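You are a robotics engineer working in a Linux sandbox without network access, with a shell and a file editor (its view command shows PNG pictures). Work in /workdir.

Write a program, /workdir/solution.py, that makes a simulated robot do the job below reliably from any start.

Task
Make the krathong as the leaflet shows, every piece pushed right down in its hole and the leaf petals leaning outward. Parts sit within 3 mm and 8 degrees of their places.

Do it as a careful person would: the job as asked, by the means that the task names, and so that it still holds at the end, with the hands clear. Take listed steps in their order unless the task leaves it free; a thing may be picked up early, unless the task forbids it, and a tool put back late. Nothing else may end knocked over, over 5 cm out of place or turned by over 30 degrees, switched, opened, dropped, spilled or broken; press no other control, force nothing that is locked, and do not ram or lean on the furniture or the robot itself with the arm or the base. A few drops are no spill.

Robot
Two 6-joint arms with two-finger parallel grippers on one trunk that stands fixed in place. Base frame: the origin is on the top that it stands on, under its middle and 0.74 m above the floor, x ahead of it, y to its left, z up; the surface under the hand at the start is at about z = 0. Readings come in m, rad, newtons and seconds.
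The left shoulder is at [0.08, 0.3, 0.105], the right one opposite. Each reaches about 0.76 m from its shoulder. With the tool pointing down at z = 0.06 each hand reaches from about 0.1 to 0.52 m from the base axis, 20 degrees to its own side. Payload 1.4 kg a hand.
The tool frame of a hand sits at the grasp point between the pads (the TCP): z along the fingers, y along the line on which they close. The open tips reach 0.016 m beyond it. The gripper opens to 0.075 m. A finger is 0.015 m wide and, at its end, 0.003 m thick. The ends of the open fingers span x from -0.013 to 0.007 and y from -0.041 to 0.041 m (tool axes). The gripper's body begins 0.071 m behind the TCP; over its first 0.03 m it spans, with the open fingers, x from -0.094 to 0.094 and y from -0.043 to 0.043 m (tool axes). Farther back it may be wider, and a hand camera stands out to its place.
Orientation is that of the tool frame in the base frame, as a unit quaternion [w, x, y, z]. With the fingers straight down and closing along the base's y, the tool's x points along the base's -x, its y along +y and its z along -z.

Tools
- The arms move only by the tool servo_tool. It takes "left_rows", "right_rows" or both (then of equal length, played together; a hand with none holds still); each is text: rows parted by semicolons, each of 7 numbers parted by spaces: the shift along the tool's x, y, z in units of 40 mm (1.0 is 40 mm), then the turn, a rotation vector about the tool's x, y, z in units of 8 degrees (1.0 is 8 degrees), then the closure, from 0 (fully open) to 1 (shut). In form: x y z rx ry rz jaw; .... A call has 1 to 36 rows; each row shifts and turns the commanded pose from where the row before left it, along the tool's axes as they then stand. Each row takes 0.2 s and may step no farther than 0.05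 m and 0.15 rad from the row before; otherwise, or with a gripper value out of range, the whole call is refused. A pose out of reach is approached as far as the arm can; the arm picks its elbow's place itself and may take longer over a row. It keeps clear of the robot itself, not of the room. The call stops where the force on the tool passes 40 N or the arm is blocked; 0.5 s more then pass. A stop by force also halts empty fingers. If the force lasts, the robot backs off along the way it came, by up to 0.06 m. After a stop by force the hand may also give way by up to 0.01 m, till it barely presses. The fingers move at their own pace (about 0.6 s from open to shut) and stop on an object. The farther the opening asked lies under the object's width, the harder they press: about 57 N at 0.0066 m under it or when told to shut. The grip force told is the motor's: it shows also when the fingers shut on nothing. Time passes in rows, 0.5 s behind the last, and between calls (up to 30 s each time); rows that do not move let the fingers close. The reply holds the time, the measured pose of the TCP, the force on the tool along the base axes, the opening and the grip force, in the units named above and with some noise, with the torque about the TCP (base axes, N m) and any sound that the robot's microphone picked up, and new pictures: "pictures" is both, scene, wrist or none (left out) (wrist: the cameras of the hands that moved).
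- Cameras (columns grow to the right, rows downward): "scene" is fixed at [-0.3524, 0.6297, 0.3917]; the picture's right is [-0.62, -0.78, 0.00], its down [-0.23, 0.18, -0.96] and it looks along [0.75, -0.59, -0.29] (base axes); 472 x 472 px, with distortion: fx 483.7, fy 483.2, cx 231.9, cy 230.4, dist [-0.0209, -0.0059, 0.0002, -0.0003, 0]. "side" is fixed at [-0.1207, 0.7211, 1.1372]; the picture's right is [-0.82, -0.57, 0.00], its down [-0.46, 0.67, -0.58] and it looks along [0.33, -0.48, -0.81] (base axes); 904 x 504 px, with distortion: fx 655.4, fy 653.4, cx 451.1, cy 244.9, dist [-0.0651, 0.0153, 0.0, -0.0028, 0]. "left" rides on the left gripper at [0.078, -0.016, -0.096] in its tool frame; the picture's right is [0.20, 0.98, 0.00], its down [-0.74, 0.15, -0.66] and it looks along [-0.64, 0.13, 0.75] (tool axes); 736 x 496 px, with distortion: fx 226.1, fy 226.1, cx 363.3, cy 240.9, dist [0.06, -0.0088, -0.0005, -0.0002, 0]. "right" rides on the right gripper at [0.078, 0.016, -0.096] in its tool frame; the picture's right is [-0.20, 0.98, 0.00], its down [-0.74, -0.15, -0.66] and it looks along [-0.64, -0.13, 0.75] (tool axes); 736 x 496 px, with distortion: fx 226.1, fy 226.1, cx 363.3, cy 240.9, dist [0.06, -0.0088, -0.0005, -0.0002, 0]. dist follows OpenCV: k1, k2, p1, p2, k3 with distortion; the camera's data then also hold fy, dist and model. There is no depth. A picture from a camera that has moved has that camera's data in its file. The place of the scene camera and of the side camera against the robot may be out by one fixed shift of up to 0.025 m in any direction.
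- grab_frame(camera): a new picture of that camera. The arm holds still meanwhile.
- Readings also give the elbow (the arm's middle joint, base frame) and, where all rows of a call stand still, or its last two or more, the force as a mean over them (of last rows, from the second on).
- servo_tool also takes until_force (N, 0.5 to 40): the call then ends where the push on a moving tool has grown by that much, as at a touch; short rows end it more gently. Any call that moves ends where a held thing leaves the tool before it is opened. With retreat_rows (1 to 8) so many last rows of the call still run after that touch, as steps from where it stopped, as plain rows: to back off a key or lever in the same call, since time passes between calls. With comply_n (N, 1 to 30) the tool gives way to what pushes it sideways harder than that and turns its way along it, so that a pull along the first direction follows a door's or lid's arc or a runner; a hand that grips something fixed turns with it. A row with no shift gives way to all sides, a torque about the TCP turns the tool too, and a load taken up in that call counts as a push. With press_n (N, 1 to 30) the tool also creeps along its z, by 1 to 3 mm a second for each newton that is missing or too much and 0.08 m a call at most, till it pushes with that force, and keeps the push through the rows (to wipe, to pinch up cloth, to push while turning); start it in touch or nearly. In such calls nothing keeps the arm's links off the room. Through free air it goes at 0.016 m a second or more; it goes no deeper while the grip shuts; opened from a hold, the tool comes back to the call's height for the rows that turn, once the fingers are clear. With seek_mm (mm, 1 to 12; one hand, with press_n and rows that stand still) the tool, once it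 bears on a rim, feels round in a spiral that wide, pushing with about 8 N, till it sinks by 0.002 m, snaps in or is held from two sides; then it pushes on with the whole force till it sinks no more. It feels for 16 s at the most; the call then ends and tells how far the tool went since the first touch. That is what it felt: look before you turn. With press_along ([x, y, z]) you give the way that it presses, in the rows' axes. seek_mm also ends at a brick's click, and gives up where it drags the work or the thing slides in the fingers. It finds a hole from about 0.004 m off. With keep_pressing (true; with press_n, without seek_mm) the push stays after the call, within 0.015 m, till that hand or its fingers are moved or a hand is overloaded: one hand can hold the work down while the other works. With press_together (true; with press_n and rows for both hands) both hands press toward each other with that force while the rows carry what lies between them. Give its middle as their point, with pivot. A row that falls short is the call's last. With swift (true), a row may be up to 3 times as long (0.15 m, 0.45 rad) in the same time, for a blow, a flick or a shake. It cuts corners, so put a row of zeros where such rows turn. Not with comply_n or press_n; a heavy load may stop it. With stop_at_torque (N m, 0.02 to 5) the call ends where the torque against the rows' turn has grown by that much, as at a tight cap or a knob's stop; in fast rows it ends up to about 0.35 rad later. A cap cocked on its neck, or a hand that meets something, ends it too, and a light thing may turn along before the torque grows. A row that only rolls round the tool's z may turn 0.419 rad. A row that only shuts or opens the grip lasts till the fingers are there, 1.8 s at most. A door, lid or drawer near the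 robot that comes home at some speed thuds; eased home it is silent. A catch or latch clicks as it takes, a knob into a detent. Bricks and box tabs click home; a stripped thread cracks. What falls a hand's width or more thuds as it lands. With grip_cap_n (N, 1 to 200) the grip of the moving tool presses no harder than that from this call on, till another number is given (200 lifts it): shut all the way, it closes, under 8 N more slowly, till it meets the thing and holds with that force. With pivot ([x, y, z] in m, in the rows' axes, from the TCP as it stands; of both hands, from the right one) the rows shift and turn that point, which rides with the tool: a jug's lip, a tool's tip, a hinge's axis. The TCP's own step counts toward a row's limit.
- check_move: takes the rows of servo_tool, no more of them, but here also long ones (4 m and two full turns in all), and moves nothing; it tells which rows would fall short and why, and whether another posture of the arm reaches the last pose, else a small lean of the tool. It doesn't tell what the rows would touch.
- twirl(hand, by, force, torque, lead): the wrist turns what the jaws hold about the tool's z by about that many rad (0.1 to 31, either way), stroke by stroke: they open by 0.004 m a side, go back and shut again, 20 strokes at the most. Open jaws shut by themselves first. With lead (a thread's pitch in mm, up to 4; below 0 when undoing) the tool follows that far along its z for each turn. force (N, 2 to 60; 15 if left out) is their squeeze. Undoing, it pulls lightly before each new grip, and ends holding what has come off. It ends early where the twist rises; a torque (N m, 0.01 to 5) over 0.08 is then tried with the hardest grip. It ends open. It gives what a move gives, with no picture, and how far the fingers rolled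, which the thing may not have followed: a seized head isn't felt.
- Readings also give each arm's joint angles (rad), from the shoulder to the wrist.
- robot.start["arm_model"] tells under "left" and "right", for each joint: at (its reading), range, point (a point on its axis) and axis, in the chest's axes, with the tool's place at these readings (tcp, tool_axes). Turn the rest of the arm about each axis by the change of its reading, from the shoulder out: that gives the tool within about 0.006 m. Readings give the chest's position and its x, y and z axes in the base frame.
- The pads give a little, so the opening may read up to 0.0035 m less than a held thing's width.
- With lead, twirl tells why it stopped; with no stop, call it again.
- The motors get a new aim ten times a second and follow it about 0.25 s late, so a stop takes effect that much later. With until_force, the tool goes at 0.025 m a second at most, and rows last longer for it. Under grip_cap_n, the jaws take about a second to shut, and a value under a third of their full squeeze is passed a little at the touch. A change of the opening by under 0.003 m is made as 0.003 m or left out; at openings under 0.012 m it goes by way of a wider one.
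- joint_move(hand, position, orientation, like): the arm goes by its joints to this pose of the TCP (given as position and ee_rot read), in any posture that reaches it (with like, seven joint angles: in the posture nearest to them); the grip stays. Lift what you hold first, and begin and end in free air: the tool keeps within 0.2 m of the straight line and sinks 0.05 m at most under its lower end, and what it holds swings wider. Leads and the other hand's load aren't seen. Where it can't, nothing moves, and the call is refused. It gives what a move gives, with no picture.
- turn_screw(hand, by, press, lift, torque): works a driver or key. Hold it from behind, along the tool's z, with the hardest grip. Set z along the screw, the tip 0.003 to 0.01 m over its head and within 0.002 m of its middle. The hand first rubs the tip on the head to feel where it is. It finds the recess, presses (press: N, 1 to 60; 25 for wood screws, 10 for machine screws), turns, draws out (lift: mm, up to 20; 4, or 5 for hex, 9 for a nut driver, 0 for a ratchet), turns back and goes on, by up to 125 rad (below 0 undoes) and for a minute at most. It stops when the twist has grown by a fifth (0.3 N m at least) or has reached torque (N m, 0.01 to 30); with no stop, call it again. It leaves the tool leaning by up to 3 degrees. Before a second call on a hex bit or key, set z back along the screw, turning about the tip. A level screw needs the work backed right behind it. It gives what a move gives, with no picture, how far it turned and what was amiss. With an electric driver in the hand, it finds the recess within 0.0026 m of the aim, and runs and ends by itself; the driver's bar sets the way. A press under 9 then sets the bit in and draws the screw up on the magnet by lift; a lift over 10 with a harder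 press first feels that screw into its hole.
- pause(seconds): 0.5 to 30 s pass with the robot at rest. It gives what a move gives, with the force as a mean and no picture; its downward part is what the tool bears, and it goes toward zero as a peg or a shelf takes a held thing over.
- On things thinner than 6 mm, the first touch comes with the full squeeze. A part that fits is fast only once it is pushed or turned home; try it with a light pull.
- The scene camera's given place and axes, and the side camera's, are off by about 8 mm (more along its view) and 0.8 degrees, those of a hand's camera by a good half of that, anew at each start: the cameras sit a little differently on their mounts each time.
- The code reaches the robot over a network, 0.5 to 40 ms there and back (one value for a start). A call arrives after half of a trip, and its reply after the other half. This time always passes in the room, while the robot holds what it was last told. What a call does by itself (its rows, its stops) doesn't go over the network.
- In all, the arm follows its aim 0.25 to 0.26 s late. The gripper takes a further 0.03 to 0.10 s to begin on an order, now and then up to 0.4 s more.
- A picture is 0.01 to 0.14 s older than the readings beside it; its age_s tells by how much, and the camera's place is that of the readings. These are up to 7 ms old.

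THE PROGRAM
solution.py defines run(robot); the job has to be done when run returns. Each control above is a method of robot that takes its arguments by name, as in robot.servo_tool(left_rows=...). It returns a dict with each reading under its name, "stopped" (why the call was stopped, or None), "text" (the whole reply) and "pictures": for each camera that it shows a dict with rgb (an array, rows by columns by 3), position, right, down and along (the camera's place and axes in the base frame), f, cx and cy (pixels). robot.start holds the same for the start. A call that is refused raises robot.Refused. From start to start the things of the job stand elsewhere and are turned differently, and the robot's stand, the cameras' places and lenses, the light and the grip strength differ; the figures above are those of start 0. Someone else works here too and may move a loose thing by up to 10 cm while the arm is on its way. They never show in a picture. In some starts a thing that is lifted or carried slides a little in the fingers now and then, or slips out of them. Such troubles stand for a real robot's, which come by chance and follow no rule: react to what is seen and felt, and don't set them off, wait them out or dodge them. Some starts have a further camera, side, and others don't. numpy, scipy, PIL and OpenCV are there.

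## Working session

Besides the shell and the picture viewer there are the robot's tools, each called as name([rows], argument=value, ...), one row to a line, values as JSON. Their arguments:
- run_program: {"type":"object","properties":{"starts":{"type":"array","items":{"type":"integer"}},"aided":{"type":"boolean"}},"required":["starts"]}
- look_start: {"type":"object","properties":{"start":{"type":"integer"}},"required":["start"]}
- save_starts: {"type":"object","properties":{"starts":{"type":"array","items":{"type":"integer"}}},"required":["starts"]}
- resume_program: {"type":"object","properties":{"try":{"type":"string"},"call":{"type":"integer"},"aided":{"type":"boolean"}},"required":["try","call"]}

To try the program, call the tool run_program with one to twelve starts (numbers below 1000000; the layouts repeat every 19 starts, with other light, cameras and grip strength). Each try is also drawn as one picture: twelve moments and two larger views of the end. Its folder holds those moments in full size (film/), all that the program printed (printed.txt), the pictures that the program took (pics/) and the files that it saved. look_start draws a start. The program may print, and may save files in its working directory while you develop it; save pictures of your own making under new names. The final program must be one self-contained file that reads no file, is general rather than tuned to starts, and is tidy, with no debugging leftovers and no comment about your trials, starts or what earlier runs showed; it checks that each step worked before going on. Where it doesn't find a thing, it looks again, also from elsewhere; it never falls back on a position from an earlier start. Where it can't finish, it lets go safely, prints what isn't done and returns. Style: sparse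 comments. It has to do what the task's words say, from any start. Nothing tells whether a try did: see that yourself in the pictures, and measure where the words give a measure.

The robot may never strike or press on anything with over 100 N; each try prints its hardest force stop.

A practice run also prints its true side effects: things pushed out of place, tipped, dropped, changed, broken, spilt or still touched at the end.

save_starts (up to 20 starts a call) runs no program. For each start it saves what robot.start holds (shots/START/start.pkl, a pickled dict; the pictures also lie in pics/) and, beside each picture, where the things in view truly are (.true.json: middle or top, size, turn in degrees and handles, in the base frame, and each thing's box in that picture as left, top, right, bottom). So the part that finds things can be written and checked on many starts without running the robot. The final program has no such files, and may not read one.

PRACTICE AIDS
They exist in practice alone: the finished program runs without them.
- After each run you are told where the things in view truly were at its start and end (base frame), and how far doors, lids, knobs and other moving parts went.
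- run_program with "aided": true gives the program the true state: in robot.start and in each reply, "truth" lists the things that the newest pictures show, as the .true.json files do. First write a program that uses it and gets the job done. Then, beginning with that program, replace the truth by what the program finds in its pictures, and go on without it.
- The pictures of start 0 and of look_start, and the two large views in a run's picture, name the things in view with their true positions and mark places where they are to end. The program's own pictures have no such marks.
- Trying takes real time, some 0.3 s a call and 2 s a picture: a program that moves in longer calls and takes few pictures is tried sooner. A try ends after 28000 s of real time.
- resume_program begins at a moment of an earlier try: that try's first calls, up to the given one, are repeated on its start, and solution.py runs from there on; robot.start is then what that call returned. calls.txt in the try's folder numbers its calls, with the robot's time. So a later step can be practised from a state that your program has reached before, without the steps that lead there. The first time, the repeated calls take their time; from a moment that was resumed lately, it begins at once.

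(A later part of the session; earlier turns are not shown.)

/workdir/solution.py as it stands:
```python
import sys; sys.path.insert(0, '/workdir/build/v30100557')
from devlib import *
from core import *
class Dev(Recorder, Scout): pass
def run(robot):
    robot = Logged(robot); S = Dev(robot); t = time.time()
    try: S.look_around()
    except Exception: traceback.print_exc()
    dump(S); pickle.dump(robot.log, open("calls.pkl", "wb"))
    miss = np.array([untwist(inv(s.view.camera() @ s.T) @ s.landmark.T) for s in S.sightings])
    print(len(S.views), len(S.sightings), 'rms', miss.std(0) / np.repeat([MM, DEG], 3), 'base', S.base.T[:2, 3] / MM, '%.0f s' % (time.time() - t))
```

```bash
cd /workdir; cat mk.sh; wc -l prog/*.py dev/*.py; cat prog/a_kin.py
```

```text
#!/bin/bash
# mk.sh [dev-file]: builds build/core.py; with a dev file, solution.py becomes that file (imports a frozen copy of core)
cd /workdir; cat prog/[a-z]_*.py > build/core.py
if [ -n "$1" ]; then v=$(date +%d%H%M%S); mkdir -p build/v$v; cp build/core.py dev/devlib.py build/v$v/
 { echo "import sys; sys.path.insert(0, '/workdir/build/v$v')"; cat "$1"; } > solution.py; echo v$v; fi
  172 prog/a_kin.py
  320 prog/b_fit.py
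  130 prog/c_model.py
  261 prog/d_rig.py
  214 prog/e_see.py
  196 prog/f_find.py
   49 dev/devlib.py
   10 dev/survey.py
 1352 total
"""Makes the krathong: finds the pieces with the hand cameras and sets them into the base in the leaflet's order."""
import functools
import itertools
from types import SimpleNamespace

import cv2
import numpy as np
from scipy import ndimage, optimize
from scipy.spatial import ConvexHull, cKDTree
from scipy.spatial.distance import cdist
from scipy.spatial.transform import Rotation

MM = 0.001
DEG = np.pi / 180
EX, EY, EZ = np.eye(3)
SIDE = {'left': 1.0, 'right': -1.0}
RNG = np.random.default_rng(0)


class Setback(Exception):
    """A step did not work; the job looks again and goes on."""


# ---------------------------------------------------------------- poses, one or many at a time

def norm(v):
    return np.linalg.norm(v, axis=-1)


def unit(v):
    v = np.asarray(v, float)
    return v / (norm(v)[..., None] + 1e-12)


def rot(v):
    v = np.asarray(v, float)
    if v.ndim == 1:
        return cv2.Rodrigues(v)[0]
    return Rotation.from_rotvec(v.reshape(-1, 3)).as_matrix().reshape(v.shape + (3,))


def turn(axis, angle):
    return rot(np.asarray(angle)[..., None] * axis)


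def rotvec(R):
    return Rotation.from_matrix(R[..., :3, :3].reshape(-1, 3, 3)).as_rotvec().reshape(R.shape[:-2] + (3,))


def pose(R=np.eye(3), p=(0, 0, 0)):
    T = np.zeros(np.broadcast_shapes(np.shape(R)[:-2], np.shape(p)[:-1]) + (4, 4))
    T[..., :3, :3], T[..., :3, 3], T[..., 3, 3] = R, p, 1
    return T


def inv(T):
    R = T[..., :3, :3].swapaxes(-1, -2)
    return pose(R, -(R @ T[..., :3, 3:])[..., 0])


def apply(T, P):
    shift = T[..., None, :3, 3] if np.ndim(P) > 1 else T[..., :3, 3]
    return np.asarray(P) @ T[..., :3, :3].swapaxes(-1, -2) + shift


def twist(x):
    return pose(rot(x[..., 3:6]), x[..., :3])


def untwist(T):
    return np.concatenate([T[..., :3, 3], rotvec(T)], -1)


def shifted(T, d):
    return pose(T[..., :3, :3], T[..., :3, 3] + d)


def backed(T, d):
    return shifted(T, -d * T[..., :3, 2])


def frame(z, x):
    z = unit(z)
    x = unit(x - z * (x * z).sum(-1, keepdims=True))
    return np.stack(np.broadcast_arrays(x, np.cross(z, x), z), -1)


def polar(a, elevation=0.0):
    a, elevation = np.broadcast_arrays(a, elevation)
    return np.stack([np.cos(a) * np.cos(elevation), np.sin(a) * np.cos(elevation), np.sin(elevation)], -1)


def wrap(a, period=2 * np.pi):
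    return (a + period / 2) % period - period / 2


def heading(v):
    return np.arctan2(v[..., 1], v[..., 0])


def gap(A, B):
    return norm(A[..., :3, 3] - B[..., :3, 3]), norm(rotvec(inv(A) @ B))


def straight(A, B, step):
    """Poses along the line from A, which is left out, to B."""
    far, wide = gap(A, B)
    n = max(1, int(np.ceil(max(far, 0.15 * wide) / step)))
    return A @ twist(np.arange(1, n + 1)[:, None] / n * untwist(inv(A) @ B))


def along(a, b, step):
    n = max(1, int(round(norm(b - a) / step)))
    return a + (b - a) * ((np.arange(n) + 0.5) / n)[:, None]


# ---------------------------------------------------------------- kinematics

Q_LOW = np.array([-2.583, -1.535, 0.45, -1.535, 0.235, -2.059])
Q_HIGH = np.array([3.019, 2.059, 3.054, 1.535, 2.906, 2.059])
UPPER, FORE, FORE_UP, WRIST, HAND, CRANK = 0.264, 0.245, 0.06, 0.074, 0.1664, 0.044
SHOULDER_R, SHOULDER_Z = 0.02, 0.105
TOOL_AT_REST = np.array([[0, 0, 1.0], [0, 1, 0], [-1, 0, 0]])


def foot(hand):
    return np.array([0.06, 0.3 * SIDE[hand], 0.0])


def chain(hand, q):
    """The tool's pose, and the places of shoulder, elbow, the forearm's two ends and the wrist."""
    s = SIDE[hand]
    R1 = turn(EZ, -s * q[..., 0])
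    R3 = R1 @ turn(EY, q[..., 1] + q[..., 2] - np.pi / 2)
    R4 = R3 @ turn(EY, q[..., 3])
    R6 = R4 @ turn(EZ, s * (q[..., 4] - np.pi / 2)) @ turn(EX, -s * q[..., 5])
    shoulder = foot(hand) + R1 @ [SHOULDER_R, 0, SHOULDER_Z]
    elbow = shoulder + R1 @ turn(EY, q[..., 1]) @ [0, 0, UPPER]
    end = elbow + R3 @ [FORE, 0, FORE_UP]
    wrist = end + R4 @ [WRIST, 0, 0]
    tool = pose(R6 @ TOOL_AT_REST, wrist + R6 @ [HAND, 0, -CRANK])
    return tool, np.stack([shoulder, elbow, elbow + R3 @ [FORE_UP, 0, FORE_UP], end, wrist], -2)


def fk(hand, q):
    return chain(hand, q)[0]


def ik(hand, T):
    """Joint angles for tool poses; NaN where they are out of reach."""
    s = SIDE[hand]
    x, z = T[..., :3, 0], T[..., :3, 2]
    w = T[..., :3, 3] - CRANK * x - HAND * z - foot(hand)
    az = heading(w)
    c, n = np.cos(az), np.sin(az)
    pitch = np.arctan2(-z[..., 2], z[..., 0] * c + z[..., 1] * n)
    yaw = np.arcsin(np.clip(z[..., 1] * c - z[..., 0] * n, -1, 1))
    r = norm(w[..., :2]) - SHOULDER_R - WRIST * np.cos(pitch)
    h = w[..., 2] - SHOULDER_Z + WRIST * np.sin(pitch)
    fore, d = np.hypot(FORE, FORE_UP), np.hypot(r, h)
    with np.errstate(invalid='ignore'):
        q2 = np.arctan2(r, h) - np.arccos((UPPER ** 2 + d ** 2 - fore ** 2) / (2 * UPPER * d))
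        q3 = np.arccos((d ** 2 - UPPER ** 2 - fore ** 2) / (2 * UPPER * fore)) + np.arctan2(FORE_UP, FORE)
    up = polar(az, np.pi / 2 - pitch)
    q6 = -s * np.arctan2((x * np.cross(up, z)).sum(-1), -(x * up).sum(-1))
    return np.stack([-s * az, q2, q3, wrap(pitch - (q2 + q3 - np.pi / 2)), np.pi / 2 + s * yaw, q6], -1)


def slack(q):
    """How far the nearest joint is from its limit."""
    return np.nan_to_num(np.minimum(q - Q_LOW, Q_HIGH - q), nan=-1.0).min(-1)
```

```bash
cd /workdir; cat prog/b_fit.py prog/c_model.py
```

```text
# ---------------------------------------------------------------- shapes

BEVELS = unit([v for v in itertools.product((-1, 0, 1), repeat=3) if any(v)])


class Solid:
    """A convex body."""

    def __init__(self, points, colour=None):
        hull = ConvexHull(points)
        eq = hull.equations
        self.colour, self.points = colour, hull.points[hull.vertices]
        self.planes = eq[np.unique(np.round(eq, 5), axis=0, return_index=True)[1]]
        self.bounds = np.vstack([self.planes, np.c_[BEVELS, -(self.points @ BEVELS.T).max(0)]])
        self.centre = (self.points.min(0) + self.points.max(0)) / 2
        self.radius = norm(self.points - self.centre).max()
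        self.edges = [(*hull.points[np.delete(hull.simplices[i], k)], eq[i, :3], eq[j, :3])
                      for i, near in enumerate(hull.neighbors) for k, j in enumerate(near)
                      if i < j and eq[i, :3] @ eq[j, :3] < 0.9995]

    def distance(self, P):
        return (self.bounds[:, :3] @ P.T + self.bounds[:, 3:]).max(0)

    def crossed(self, eye, P, grow=0.0):
        """Whether the solid lies on the way from the eye to each point."""
        d = P - eye
        t = np.clip(d @ (self.centre - eye) / (d * d).sum(1), 0, 1)
        hit = norm(eye + t[:, None] * d - self.centre) < self.radius + grow
        if hit.any():
            a = self.planes[:, :3] @ eye + self.planes[:, 3] - grow
            b = d[hit] @ self.planes[:, :3].T
            t = -a / np.where(np.abs(b) < 1e-12, 1e-12, b)
            hit[hit] = np.where(b < 0, t, 0).max(1).clip(0) < np.where(b >= 0, t, 1).min(1).clip(None, 1)
        return hit


def box(low, high):
    return np.array(list(itertools.product(*zip(low, high))), float)


def ring(radius, z=0.0, n=16):
    return radius * polar(2 * np.pi * np.arange(n) / n) + z * EZ


def lathe(profile, n=16):
    return np.vstack([ring(r, z, n) for r, z in profile])


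class Shape:
    """Coloured solids, and marks: polygons on their faces, counter-clockwise about the face's normal."""

    def __init__(self, solids, marks=(), step=2.5 * MM):
        self.solids = solids
        self.points = np.vstack([solid.points for solid in solids])
        self.hull = Solid(box(self.points.min(0), self.points.max(0)))
        rows, colours, owner = [], [], []
        for solid in solids:
            for a, b, n1, n2 in solid.edges if solid.colour else ():
                for p in along(a, b, step):
                    rows.append([p, unit(b - a), n1, n2, n1 + n2])
                    colours.append(solid.colour)
                    owner.append(-1)
        for k, (corners, normal, colour) in enumerate(marks):
            for a, b in zip(corners, np.roll(corners, -1, 0)):
                for p in along(a, b, step):
                    rows.append([p, unit(b - a), normal, -normal, np.cross(b - a, normal)])
                    colours.append(colour)
                    owner.append(k)
        self.rows, self.colours, self.owner = np.array(rows).reshape(-1, 5, 3), np.array(colours), np.array(owner)

    def distance(self, P):
        return np.min([solid.distance(P) for solid in self.solids], 0)

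    def crossed(self, eye, P, grow=0.0):
        hit = self.hull.crossed(eye, P, grow)
        if hit.any():
            hit[hit] = np.any([solid.crossed(eye, P[hit], grow) for solid in self.solids], 0)
        return hit

    def outline(self, eye):
        """Points of the contour seen from the eye, with its direction, its outer side, colour and mark."""
        P, tangent, n1, n2, out = self.rows.transpose(1, 0, 2)
        ray = unit(eye - P)
        f1, f2 = (ray * n1).sum(1), (ray * n2).sum(1)
        k = np.flatnonzero(np.where(self.owner < 0, f1 * f2 < 0, f1 > 0.3))
        side = unit(np.cross(tangent[k], ray[k]))
        side *= np.sign((side * out[k]).sum(1))[:, None]
        free = ~self.crossed(eye, P[k] + np.where(self.owner[k, None] >= 0, 3 * MM * ray[k], 0.3 * MM * side))
        for solid in self.solids:
            same = self.colours[k] == solid.colour
            if same.any():
                free[same] &= ~solid.crossed(eye, (P[k] + 0.8 * MM * side - 0.1 * ray[k])[same])
        k = k[free]
        return P[k], tangent[k], side[free], self.colours[k], self.owner[k]


class Node:
    """A pose under estimation, with what is known of it beforehand. Without a spread it is fixed."""

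    def __init__(self, T, spread=None, parent=None):
        self.T, self.prior, self.parent, self.info = T, T, parent, None
        if spread is not None:
            sigma = np.concatenate([np.broadcast_to(s, 3) for s in spread])
            A = np.kron(np.eye(2), T[:3, :3])
            self.info = A.T @ np.diag(sigma ** -2.0) @ A

    def line(self):
        return [self] + (self.parent.line() if self.parent else [])

    def world(self):
        return self.parent.world() @ self.T if self.parent else self.T


class Thing:
    """A shape at a place."""

    def __init__(self, shape, T=np.eye(4), spread=None, parent=None):
        self.shape, self.node = shape, Node(T, spread, parent)

    @property
    def T(self):
        return self.node.world()

    def distance(self, P):
        return self.shape.distance(apply(inv(self.T), P))

    def crossed(self, eye, P, grow=0.0):
        back = inv(self.T)
        return self.shape.crossed(apply(back, eye), apply(back, P), grow)


# ---------------------------------------------------------------- pictures, and fitting shapes to them

def camera_pose(picture):
    return pose(frame(picture['along'], picture['right']), picture['position'])


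class Lens:
    def __init__(self, picture):
        self.f = np.array([picture['f'], picture.get('fy', picture['f'])], float)
        self.c = np.array([picture['cx'], picture['cy']]) - 0.5
        self.dist = np.array(picture.get('dist', np.zeros(5)), float)
        self.K = np.array([[self.f[0], 0, self.c[0]], [0, self.f[1], self.c[1]], [0, 0, 1]])
        self.size = np.array(picture['rgb'].shape[1::-1])

    def project(self, P):
        z = np.maximum(P[..., 2], MM)
        x, y = P[..., 0] / z, P[..., 1] / z
        k1, k2, p1, p2, k3 = self.dist
        r2 = np.minimum(x * x + y * y, 4.5)
        k = 1 + r2 * (k1 + r2 * (k2 + r2 * k3))
        u = x * k + 2 * p1 * x * y + p2 * (r2 + 2 * x * x)
        v = y * k + 2 * p2 * x * y + p1 * (r2 + 2 * y * y)
        return np.stack([u, v], -1) * self.f + self.c

    def rays(self, uv):
        uv = np.asarray(uv, float)
        if not uv.size:
            return np.zeros((0, 3))
        stop = (cv2.TERM_CRITERIA_COUNT, 20, 0)
        xy = cv2.undistortPointsIter(uv.reshape(-1, 1, 2), self.K, self.dist, None, None, stop).reshape(uv.shape)
        return unit(np.concatenate([xy, np.ones_like(xy[..., :1])], -1))

    def covers(self, P, margin=3):
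        uv = self.project(P)
        return (P[..., 2] > 0.02) & np.all((uv >= margin) & (uv <= self.size - 1 - margin), -1)


def sample(image, uv):
    flat = np.clip(uv, -99, 4000).astype(np.float32).reshape(-1, 2)
    grid = np.zeros((len(flat) // 1000 * 1000 + 1000, 2), np.float32)
    grid[:len(flat)] = flat
    out = cv2.remap(image, grid.reshape(-1, 1000, 2), None, cv2.INTER_LINEAR)
    return out.reshape((-1,) + image.shape[2:])[:len(flat)].reshape(uv.shape[:-1] + image.shape[2:])


TINTS = ['plain', 'hidden', 'green', 'orange', 'purple', 'yellow', 'red', 'white']


class View:
    """A picture from a hand's camera, with the pose of that hand and what was in the way."""

    def __init__(self, arm, rgb, others=()):
        self.arm, self.rgb, self.others = arm, rgb, list(others)
        self.q, self.width = arm.q, arm.width
        self.renew()

    def renew(self, T=None, spread=(1.5 * MM, 0.25 * DEG)):
        self.node = Node(self.arm.tool(self.q) if T is None else T, spread)
        self.mount = self.arm.mount()
        self.blockers = [Thing(gripper(self.width), parent=self.node)] + self.others

    def camera(self):
        return self.node.world() @ self.mount

    def eye(self):
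        return self.camera()[:3, 3]

    def pixel(self, P):
        return self.arm.lens.project(apply(inv(self.camera()), P))

    def colour(self, uv):
        return sample(self.rgb, uv) * self.arm.gains

    def tints(self):
        """For each pixel, which of TINTS it shows."""
        red, green, blue = np.moveaxis(cv2.GaussianBlur(self.rgb * self.arm.gains, (0, 0), 0.7) + 4, -1, 0)
        u, v = np.log(green / red), np.log(blue / red)
        rows, columns = np.mgrid[2:len(red):4, 2:len(red[0]):4]
        rays = self.ray(np.c_[columns.ravel(), rows.ravel()])
        free = self.sees(self.eye() + rays * np.minimum(self.eye()[2] / np.maximum(-rays[:, 2:], 1e-3), 0.6), grow=3 * MM)
        hidden = cv2.resize(np.uint8(~free).reshape(rows.shape), red.shape[::-1], interpolation=cv2.INTER_NEAREST) > 0
        tests = [hidden, (u > 0.06) & (v < 0.05), (v < -1.15) & (u < 0.17 * v - 0.16), (u < -0.35) & (v > u + 0.25),
                 v < -1.2, (u < -0.45) & (v > u - 0.33), (v > -0.22) & (red > 70)]
        return np.uint8(np.select(tests, range(1, len(TINTS))))

    def tint_at(self, P):
        local = apply(np.float32(inv(self.camera())), np.float32(P))
        uv = np.rint(self.arm.lens.project(local)).astype(int)
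        inside = (local[:, 2] > 0.02) & np.all((uv >= 0) & (uv < self.arm.lens.size), 1)
        return np.where(inside, self.tints[uv[:, 1] * inside, uv[:, 0] * inside], TINTS.index('hidden'))

    def ray(self, uv):
        return self.arm.lens.rays(uv) @ self.camera()[:3, :3].T

    def sees(self, P, things=(), grow=MM):
        seen, eye = self.arm.lens.covers(apply(inv(self.camera()), P)), self.eye()
        for thing in itertools.chain(self.blockers, things):
            if seen.any():
                seen[seen] = ~thing.crossed(eye, P[seen], grow)
        return seen


# Mixes of red, green and blue that are higher inside a thing of this colour than around it,
# and the least step across its edge as a part of the brightness. A crease may step either way.
CUES = {'dark': ((-0.5, -0.5, 0), 0.10), 'light': ((0.5, 0.6, -0.4), 0.08), 'green': ((-1, 1.2, -0.2), 0.06),
        'white': ((-0.3, 0, 1), 0.08), 'orange': ((0.35, 0, -1), 0.08), 'purple': ((0.2, -1, 0.6), 0.08),
        'yellow': ((0.35, 0.35, -1), 0.08), 'red': ((0.75, -1, 0.2), 0.05), 'tan': ((0.3, -0.4, -0.5), 0.06),
        'pale': ((-0.75, 1, 0), 0.05), 'crease': ((0.2, 0.6, 0.2), 0.05)}


def find_edges(view, uv, normal, colours, reach):
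    """The shift along each normal to the likeliest edge, and a weight for it."""
    s = np.arange(-reach - 2.5, reach + 2.75, 0.5)
    line = uv[:, None] + s[:, None] * normal[:, None]
    side = 0.6 * normal[:, None, ::-1] * [1, -1]
    profile = (view.colour(line + side) + view.colour(line - side)) / 2
    mix = np.array([CUES[c][0] for c in colours])
    least = np.array([CUES[c][1] for c in colours])
    level = ndimage.maximum_filter1d(profile[..., :2].mean(-1), 9, axis=1) + 12
    fall = -7 * ndimage.gaussian_filter1d(np.einsum('nsc,nc->ns', profile, mix), 1.3, axis=1, order=1)
    fall = np.where((colours == 'crease')[:, None], np.abs(fall), fall)
    strength = fall / level / least[:, None]
    peak = (fall >= np.roll(fall, 1, 1)) & (fall >= np.roll(fall, -1, 1)) & (np.abs(s) <= reach + 0.5)
    merit = np.where(peak, np.sqrt(strength.clip(0)) * np.exp(-0.5 * (s / reach) ** 2), 0)
    i, k = np.arange(len(uv)), np.argmax(merit, 1).clip(1, len(s) - 2)
    a, b, c = fall[i, k - 1], fall[i, k], fall[i, k + 1]
    shift = s[k] + 0.25 * (a - c) / np.minimum(a - 2 * b + c, -1e-6)
    return shift.clip(-reach - 1, reach + 1), np.where(peak[i, k], (strength[i, k] - 0.8).clip(0, 1), 0)


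def match(view, thing, others, reach):
    """Pairs the thing's contour with edges in the picture."""
    T = thing.T
    P, tangent, side, colours, marks = thing.shape.outline(apply(inv(T), view.eye()))
    k = view.sees(apply(T, P), [other for other in others if other is not thing])
    if not k.any():
        return None
    P, tangent, side, colours, marks = P[k], tangent[k], side[k], colours[k], marks[k]
    uv = view.pixel(apply(T, P))
    normal = unit(view.pixel(apply(T, P + 1e-4 * tangent)) - uv)[:, ::-1] * [1, -1]
    normal *= np.sign(((view.pixel(apply(T, P + 1e-4 * side)) - uv) * normal).sum(1))[:, None]
    shift, weight = find_edges(view, uv, normal, colours, reach + ('orange' in colours))
    return SimpleNamespace(view=view, thing=thing, P=P, normal=normal, goal=(uv * normal).sum(1) + shift,
                           weight=weight, miss=shift, colours=colours, marks=marks, rough=1 + (colours == 'orange'))


def agreement(matches, thing, colours=None, view=None, within=1.2):
    """The part of a thing's contour that lies on an edge, and how many of its points were in sight."""
    hits = [(m.weight * (np.abs(m.miss) < within * m.rough))[np.isin(m.colours, colours or m.colours)]
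            for m in matches if m.thing is thing and view in (None, m.view)]
    hits = np.concatenate(hits + [[]])
    return hits.sum() / max(len(hits), 1), len(hits)


def fit(views, things, others=(), reaches=(8, 5, 3, 2, 2), fixed=()):
    """Moves the free nodes till the things' contours lie on the pictures' edges."""
    nodes = {n: None for item in [*views, *things] for n in item.node.line() if n.info is not None and n not in fixed}
    slot = {n: slice(6 * k, 6 * k + 6) for k, n in enumerate(nodes)}
    for reach in reaches:
        matches = [m for m in (match(view, thing, others, reach) for view in views for thing in things) if m]
        for scale in (0.8, 0.45, 0.3):
            H, g = np.zeros((6 * len(nodes),) * 2), np.zeros(6 * len(nodes))
            for m in matches:
                W = apply(m.thing.T, m.P)
                at = (m.view.pixel(W + 1e-5 * np.eye(4, 3)[:, None]) * m.normal).sum(-1)
                slope, m.miss = (at[:3] - at[3]).T / 1e-5, m.goal - at[3]
                J = np.zeros((len(W), len(g)))
                for sign, line in ((1, m.thing.node.line()), (-1, m.view.node.line())):
                    for n in line:
                        if n in slot:
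                            T = n.world()
                            local = slope @ T[:3, :3]
                            J[:, slot[n]] += sign * np.hstack([local, np.cross(apply(inv(T), W), local)])
                w = m.weight / (1 + (m.miss / (scale * reach * m.rough)) ** 2) ** 2 / (0.3 * reach * m.rough) ** 2
                H += J.T @ (J * w[:, None])
                g += J.T @ (w * m.miss)
            for n in nodes:
                H[slot[n], slot[n]] += n.info
                g[slot[n]] -= n.info @ untwist(inv(n.prior) @ n.T)
            step = np.linalg.solve(H, g)
            for n in nodes:
                n.T = n.T @ twist(step[slot[n]])
    cover = np.linalg.inv(H)
    for n in nodes:
        n.cover = cover[slot[n], slot[n]]
    return matches


# ---------------------------------------------------------------- the gripper and the things of the job

# Cuts through a finger: z, x of its back, and y of its inner and outer face beyond half the opening.
FINGER = MM * np.array([[16, -4, 0, 3], [13, -8, 0, 3.5], [1, -17, 0.5, 5.5], [-8, -24, 1, 7.5], [-20, -33, 1.6, 11],
                        [-38, -53, 2.6, 17], [-54, -82, 3.5, 24], [-61, -94, 4, 24], [-70, -94, 4, 24]])
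FINGER_FRONT = 6.5 * MM


@functools.lru_cache(None)
def gripper_at(half):
    solids = [Solid(box((-0.094, -0.045, -0.085), (0.005, 0.045, -0.07)))]
    for s in (-1, 1):
        for cuts in (FINGER[:4], FINGER[3:6], FINGER[5:]):
            solids.append(Solid([[x, s * (half + y), z] for z, back, *faces in cuts
                                 for x in (back, FINGER_FRONT) for y in faces]))
    return Shape(solids)


def gripper(width):
    return gripper_at(round(width / 2, 4))


def finger_balls():
    balls, z = [], FINGER[0, 0] - 1.6 * MM
    while z > FINGER[-1, 0]:
        back, inner, outer = (np.interp(-z, -FINGER[:, 0], FINGER[:, k]) for k in (1, 2, 3))
        r = (outer - inner) / 2
        xs = np.linspace(back + r, FINGER_FRONT - r, int((FINGER_FRONT - back - 2 * r) / (1.5 * r + MM)) + 2)
        balls += [[x, inner + r, z, r + 0.05 * max(0, 5 * MM - z)] for x in xs]
        z -= 1.4 * r + 0.7 * MM
    return np.array(balls)


FINGER_BALLS = finger_balls()
HAND_BALLS = MM * np.array([[x, y, -80, 21] for x in (-82, -56, -32, -7) for y in (-34, -11, 11, 34)]
                           + [[-44, 0, z, 40] for z in (-112, -140, -170)]
                           + [[x, -x / 5, -118, 15] for x in (5, 20, 35, 50, 65)] + [[88, -18, -110, 28]])

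BASE_TOP, BASE_RADIUS, BASE_COLOUR = 40 * MM, 92 * MM, (150, 148, 112)


def circle_of(kind, radius, count, start=0.0):
    angles = start + 2 * np.pi * np.arange(count) / count
    return [(kind, pose(turn(EZ, a - np.pi / 2), radius * polar(a))) for a in angles]


# A hole's frame lies in the base's top, with its y pointing outward.
HOLES = (circle_of('marigold', 49 * MM, 3, np.pi / 3) + circle_of('amaranth', 54 * MM, 3)
         + circle_of('petal', 81 * MM, 9) + circle_of('candle', 0, 1) + circle_of('incense', 27 * MM, 3))
MOUTHS = {'marigold': ring(3.5 * MM, n=10), 'amaranth': ring(2.85 * MM, n=8), 'candle': ring(6.25 * MM),
          'incense': ring(2.15 * MM, n=8),
          'petal': MM * np.array([[10.25, -2.35, 0], [10.25, 2.35, 0], [-10.25, 2.35, 0], [-10.25, -2.35, 0]])}


@functools.lru_cache(None)
def base_shape(filled=()):
    marks = [(apply(T, MOUTHS[kind]), EZ, 'dark') for k, (kind, T) in enumerate(HOLES) if k not in filled]
    return Shape([Solid(lathe([(BASE_RADIUS, -BASE_TOP), (BASE_RADIUS, 0)], 36))], marks)



def mirrored(half):
    half = np.array(half, float)
    return np.vstack([half, half[::-1] * [-1, 1, 1]])


# A piece's frame is that of its hole when it is right down. Parts are given in mm.
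PETAL_LAYERS = [[(17, 3.4, 0.7), (16.9, 5, 12.3), (1.3, 15.8, 49.3)], [(9.5, 4.6, 0.8), (9.3, 6.6, 12.5), (0.5, 12.2, 30.3)],
                [(17.5, -3.7, 0.5), (16.5, 0.5, 25.4)], [(9.9, -4.7, 0.7), (8.8, -2, 17.3)]]
PARTS = {
    'petal': [('green', box((-10, -1.5, -16.4), (10, 1.5, 1))),
              ('green', mirrored([(23.2, -2.3, 0), (23.2, 2.3, 0), (23.4, 1, 27.5), (23.4, 4.9, 27.5),
                                  (2.3, 16.1, 64.2), (2.3, 18.3, 64.2)])),
              ('white', lathe([(2, -3.2), (3.6, -0.7), (2.9, 1.6), (0.4, 4.1)], 8) + [0, 19.1, 67.4])],
    'marigold': [('green', lathe([(3.1, -16), (3.1, 2)], 10)), ('green', lathe([(3.1, 0), (7.6, 5.5)], 10)),
                 ('orange', lathe([(7, 5), (16.6, 9.5), (18.8, 14.2), (17, 21.5), (9.8, 26.8), (3, 28.7)], 14))],
    'amaranth': [('green', lathe([(2.55, -16.2), (2.55, 2)], 10)), ('green', lathe([(2.55, -1.5), (6.2, 3.6)], 10)),
                 ('purple', lathe([(5.3, 2.3), (12.2, 9.1), (13.1, 13.6), (10.9, 20.3), (6.2, 25.8)], 12))],
    'candle': [('yellow', lathe([(6.4, -17), (6.4, 72.4)], 14)), ('white', lathe([(1, 72.4), (1, 81)], 6))],
    'incense': [('red', lathe([(1.9, -17), (1.9, 7.7)], 8)), ('tan', lathe([(1.8, 7.7), (1.8, 105.4)], 8))]}


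@functools.lru_cache(None)
def piece_shape(kind, squash=1.0):
    """A piece, narrowed along its x as in a grip."""
    scale, marks = MM * np.array([squash, 1, 1]), []
    for k, layer in enumerate(PETAL_LAYERS if kind == 'petal' else ()):
        corners = mirrored(layer)[::-1 if k < 2 else 1] * scale
        marks.append((corners, unit(np.cross(corners, np.roll(corners, -1, 0)).sum(0)), 'light'))
    return Shape([Solid(points * scale, colour) for colour, points in PARTS[kind]], marks)


BOARD, RACK_TOP = MM * np.array([137, 150, 8.5]), 28.5 * MM
# A rack's bars: place, length, the kind of each hole, and the holes' spacing.
RACKS = {'left': [(x * MM, 250 * MM, ['petal'] * 3, 85 * MM) for x in (-85, 0, 85)],
         'right': [(-85 * MM, 230 * MM, ['marigold'] * 3, 80 * MM), (0, 230 * MM, ['amaranth'] * 3, 80 * MM),
                   (85 * MM, 250 * MM, ['incense'] * 3 + ['candle'], 60 * MM)]}


def rack_holes(side):
    return [(kind, pose(turn(EZ, -np.pi / 2), (x, (k - (len(kinds) - 1) / 2) * spacing, RACK_TOP)))
            for x, _, kinds, spacing in RACKS[side] for k, kind in enumerate(kinds)]


@functools.lru_cache(None)
def rack_shape(side):
    tops = [np.array([[1, 1, 0], [-1, 1, 0], [-1, -1, 0], [1, -1, 0]]) * [13 * MM, length / 2, 0] + [x, 0, RACK_TOP]
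            for x, length, _, _ in RACKS[side]]
    solids = [Solid(box(-BOARD * [1, 1, 0], BOARD), 'pale')] + [Solid(np.vstack([top, top * [1, 1, 0]])) for top in tops]
    marks = [(top, EZ, 'light') for top in tops] + [(apply(T, MOUTHS[kind]), EZ, 'dark') for kind, T in rack_holes(side)]
    return Shape(solids, marks, 7 * MM)


class Holder(Thing):
    """The base or a rack."""

    def __init__(self, shape, holes, T, spread=None):
        super().__init__(shape, T, spread)
        self.holes = holes


# The trunk's pole and foot, the plates under the arms, and the post beside the table.
STAND = [Thing(Shape([Solid(points)])) for points in (
    lathe([(0.025, 0), (0.025, 1)], 8) - 0.03 * EX, lathe([(0.055, 0), (0.055, 0.07)], 8) - 0.03 * EX,
    box((0.025, 0.2, -0.01), (0.095, 0.4, 0.004)), box((0.025, -0.4, -0.01), (0.095, -0.2, 0.004)),
    box((-0.5, 0.64, 0), (0.3, 0.9, 1)))]
# Where things may be before the cameras have shown them.
UNSEEN = [Thing(Shape([Solid(points)])) for points in (box((0.12, -0.8, 0), (0.7, 0.7, 0.15)),
                                                       box((0.47, -0.8, 0), (0.9, 0.7, 0.33)))]
```

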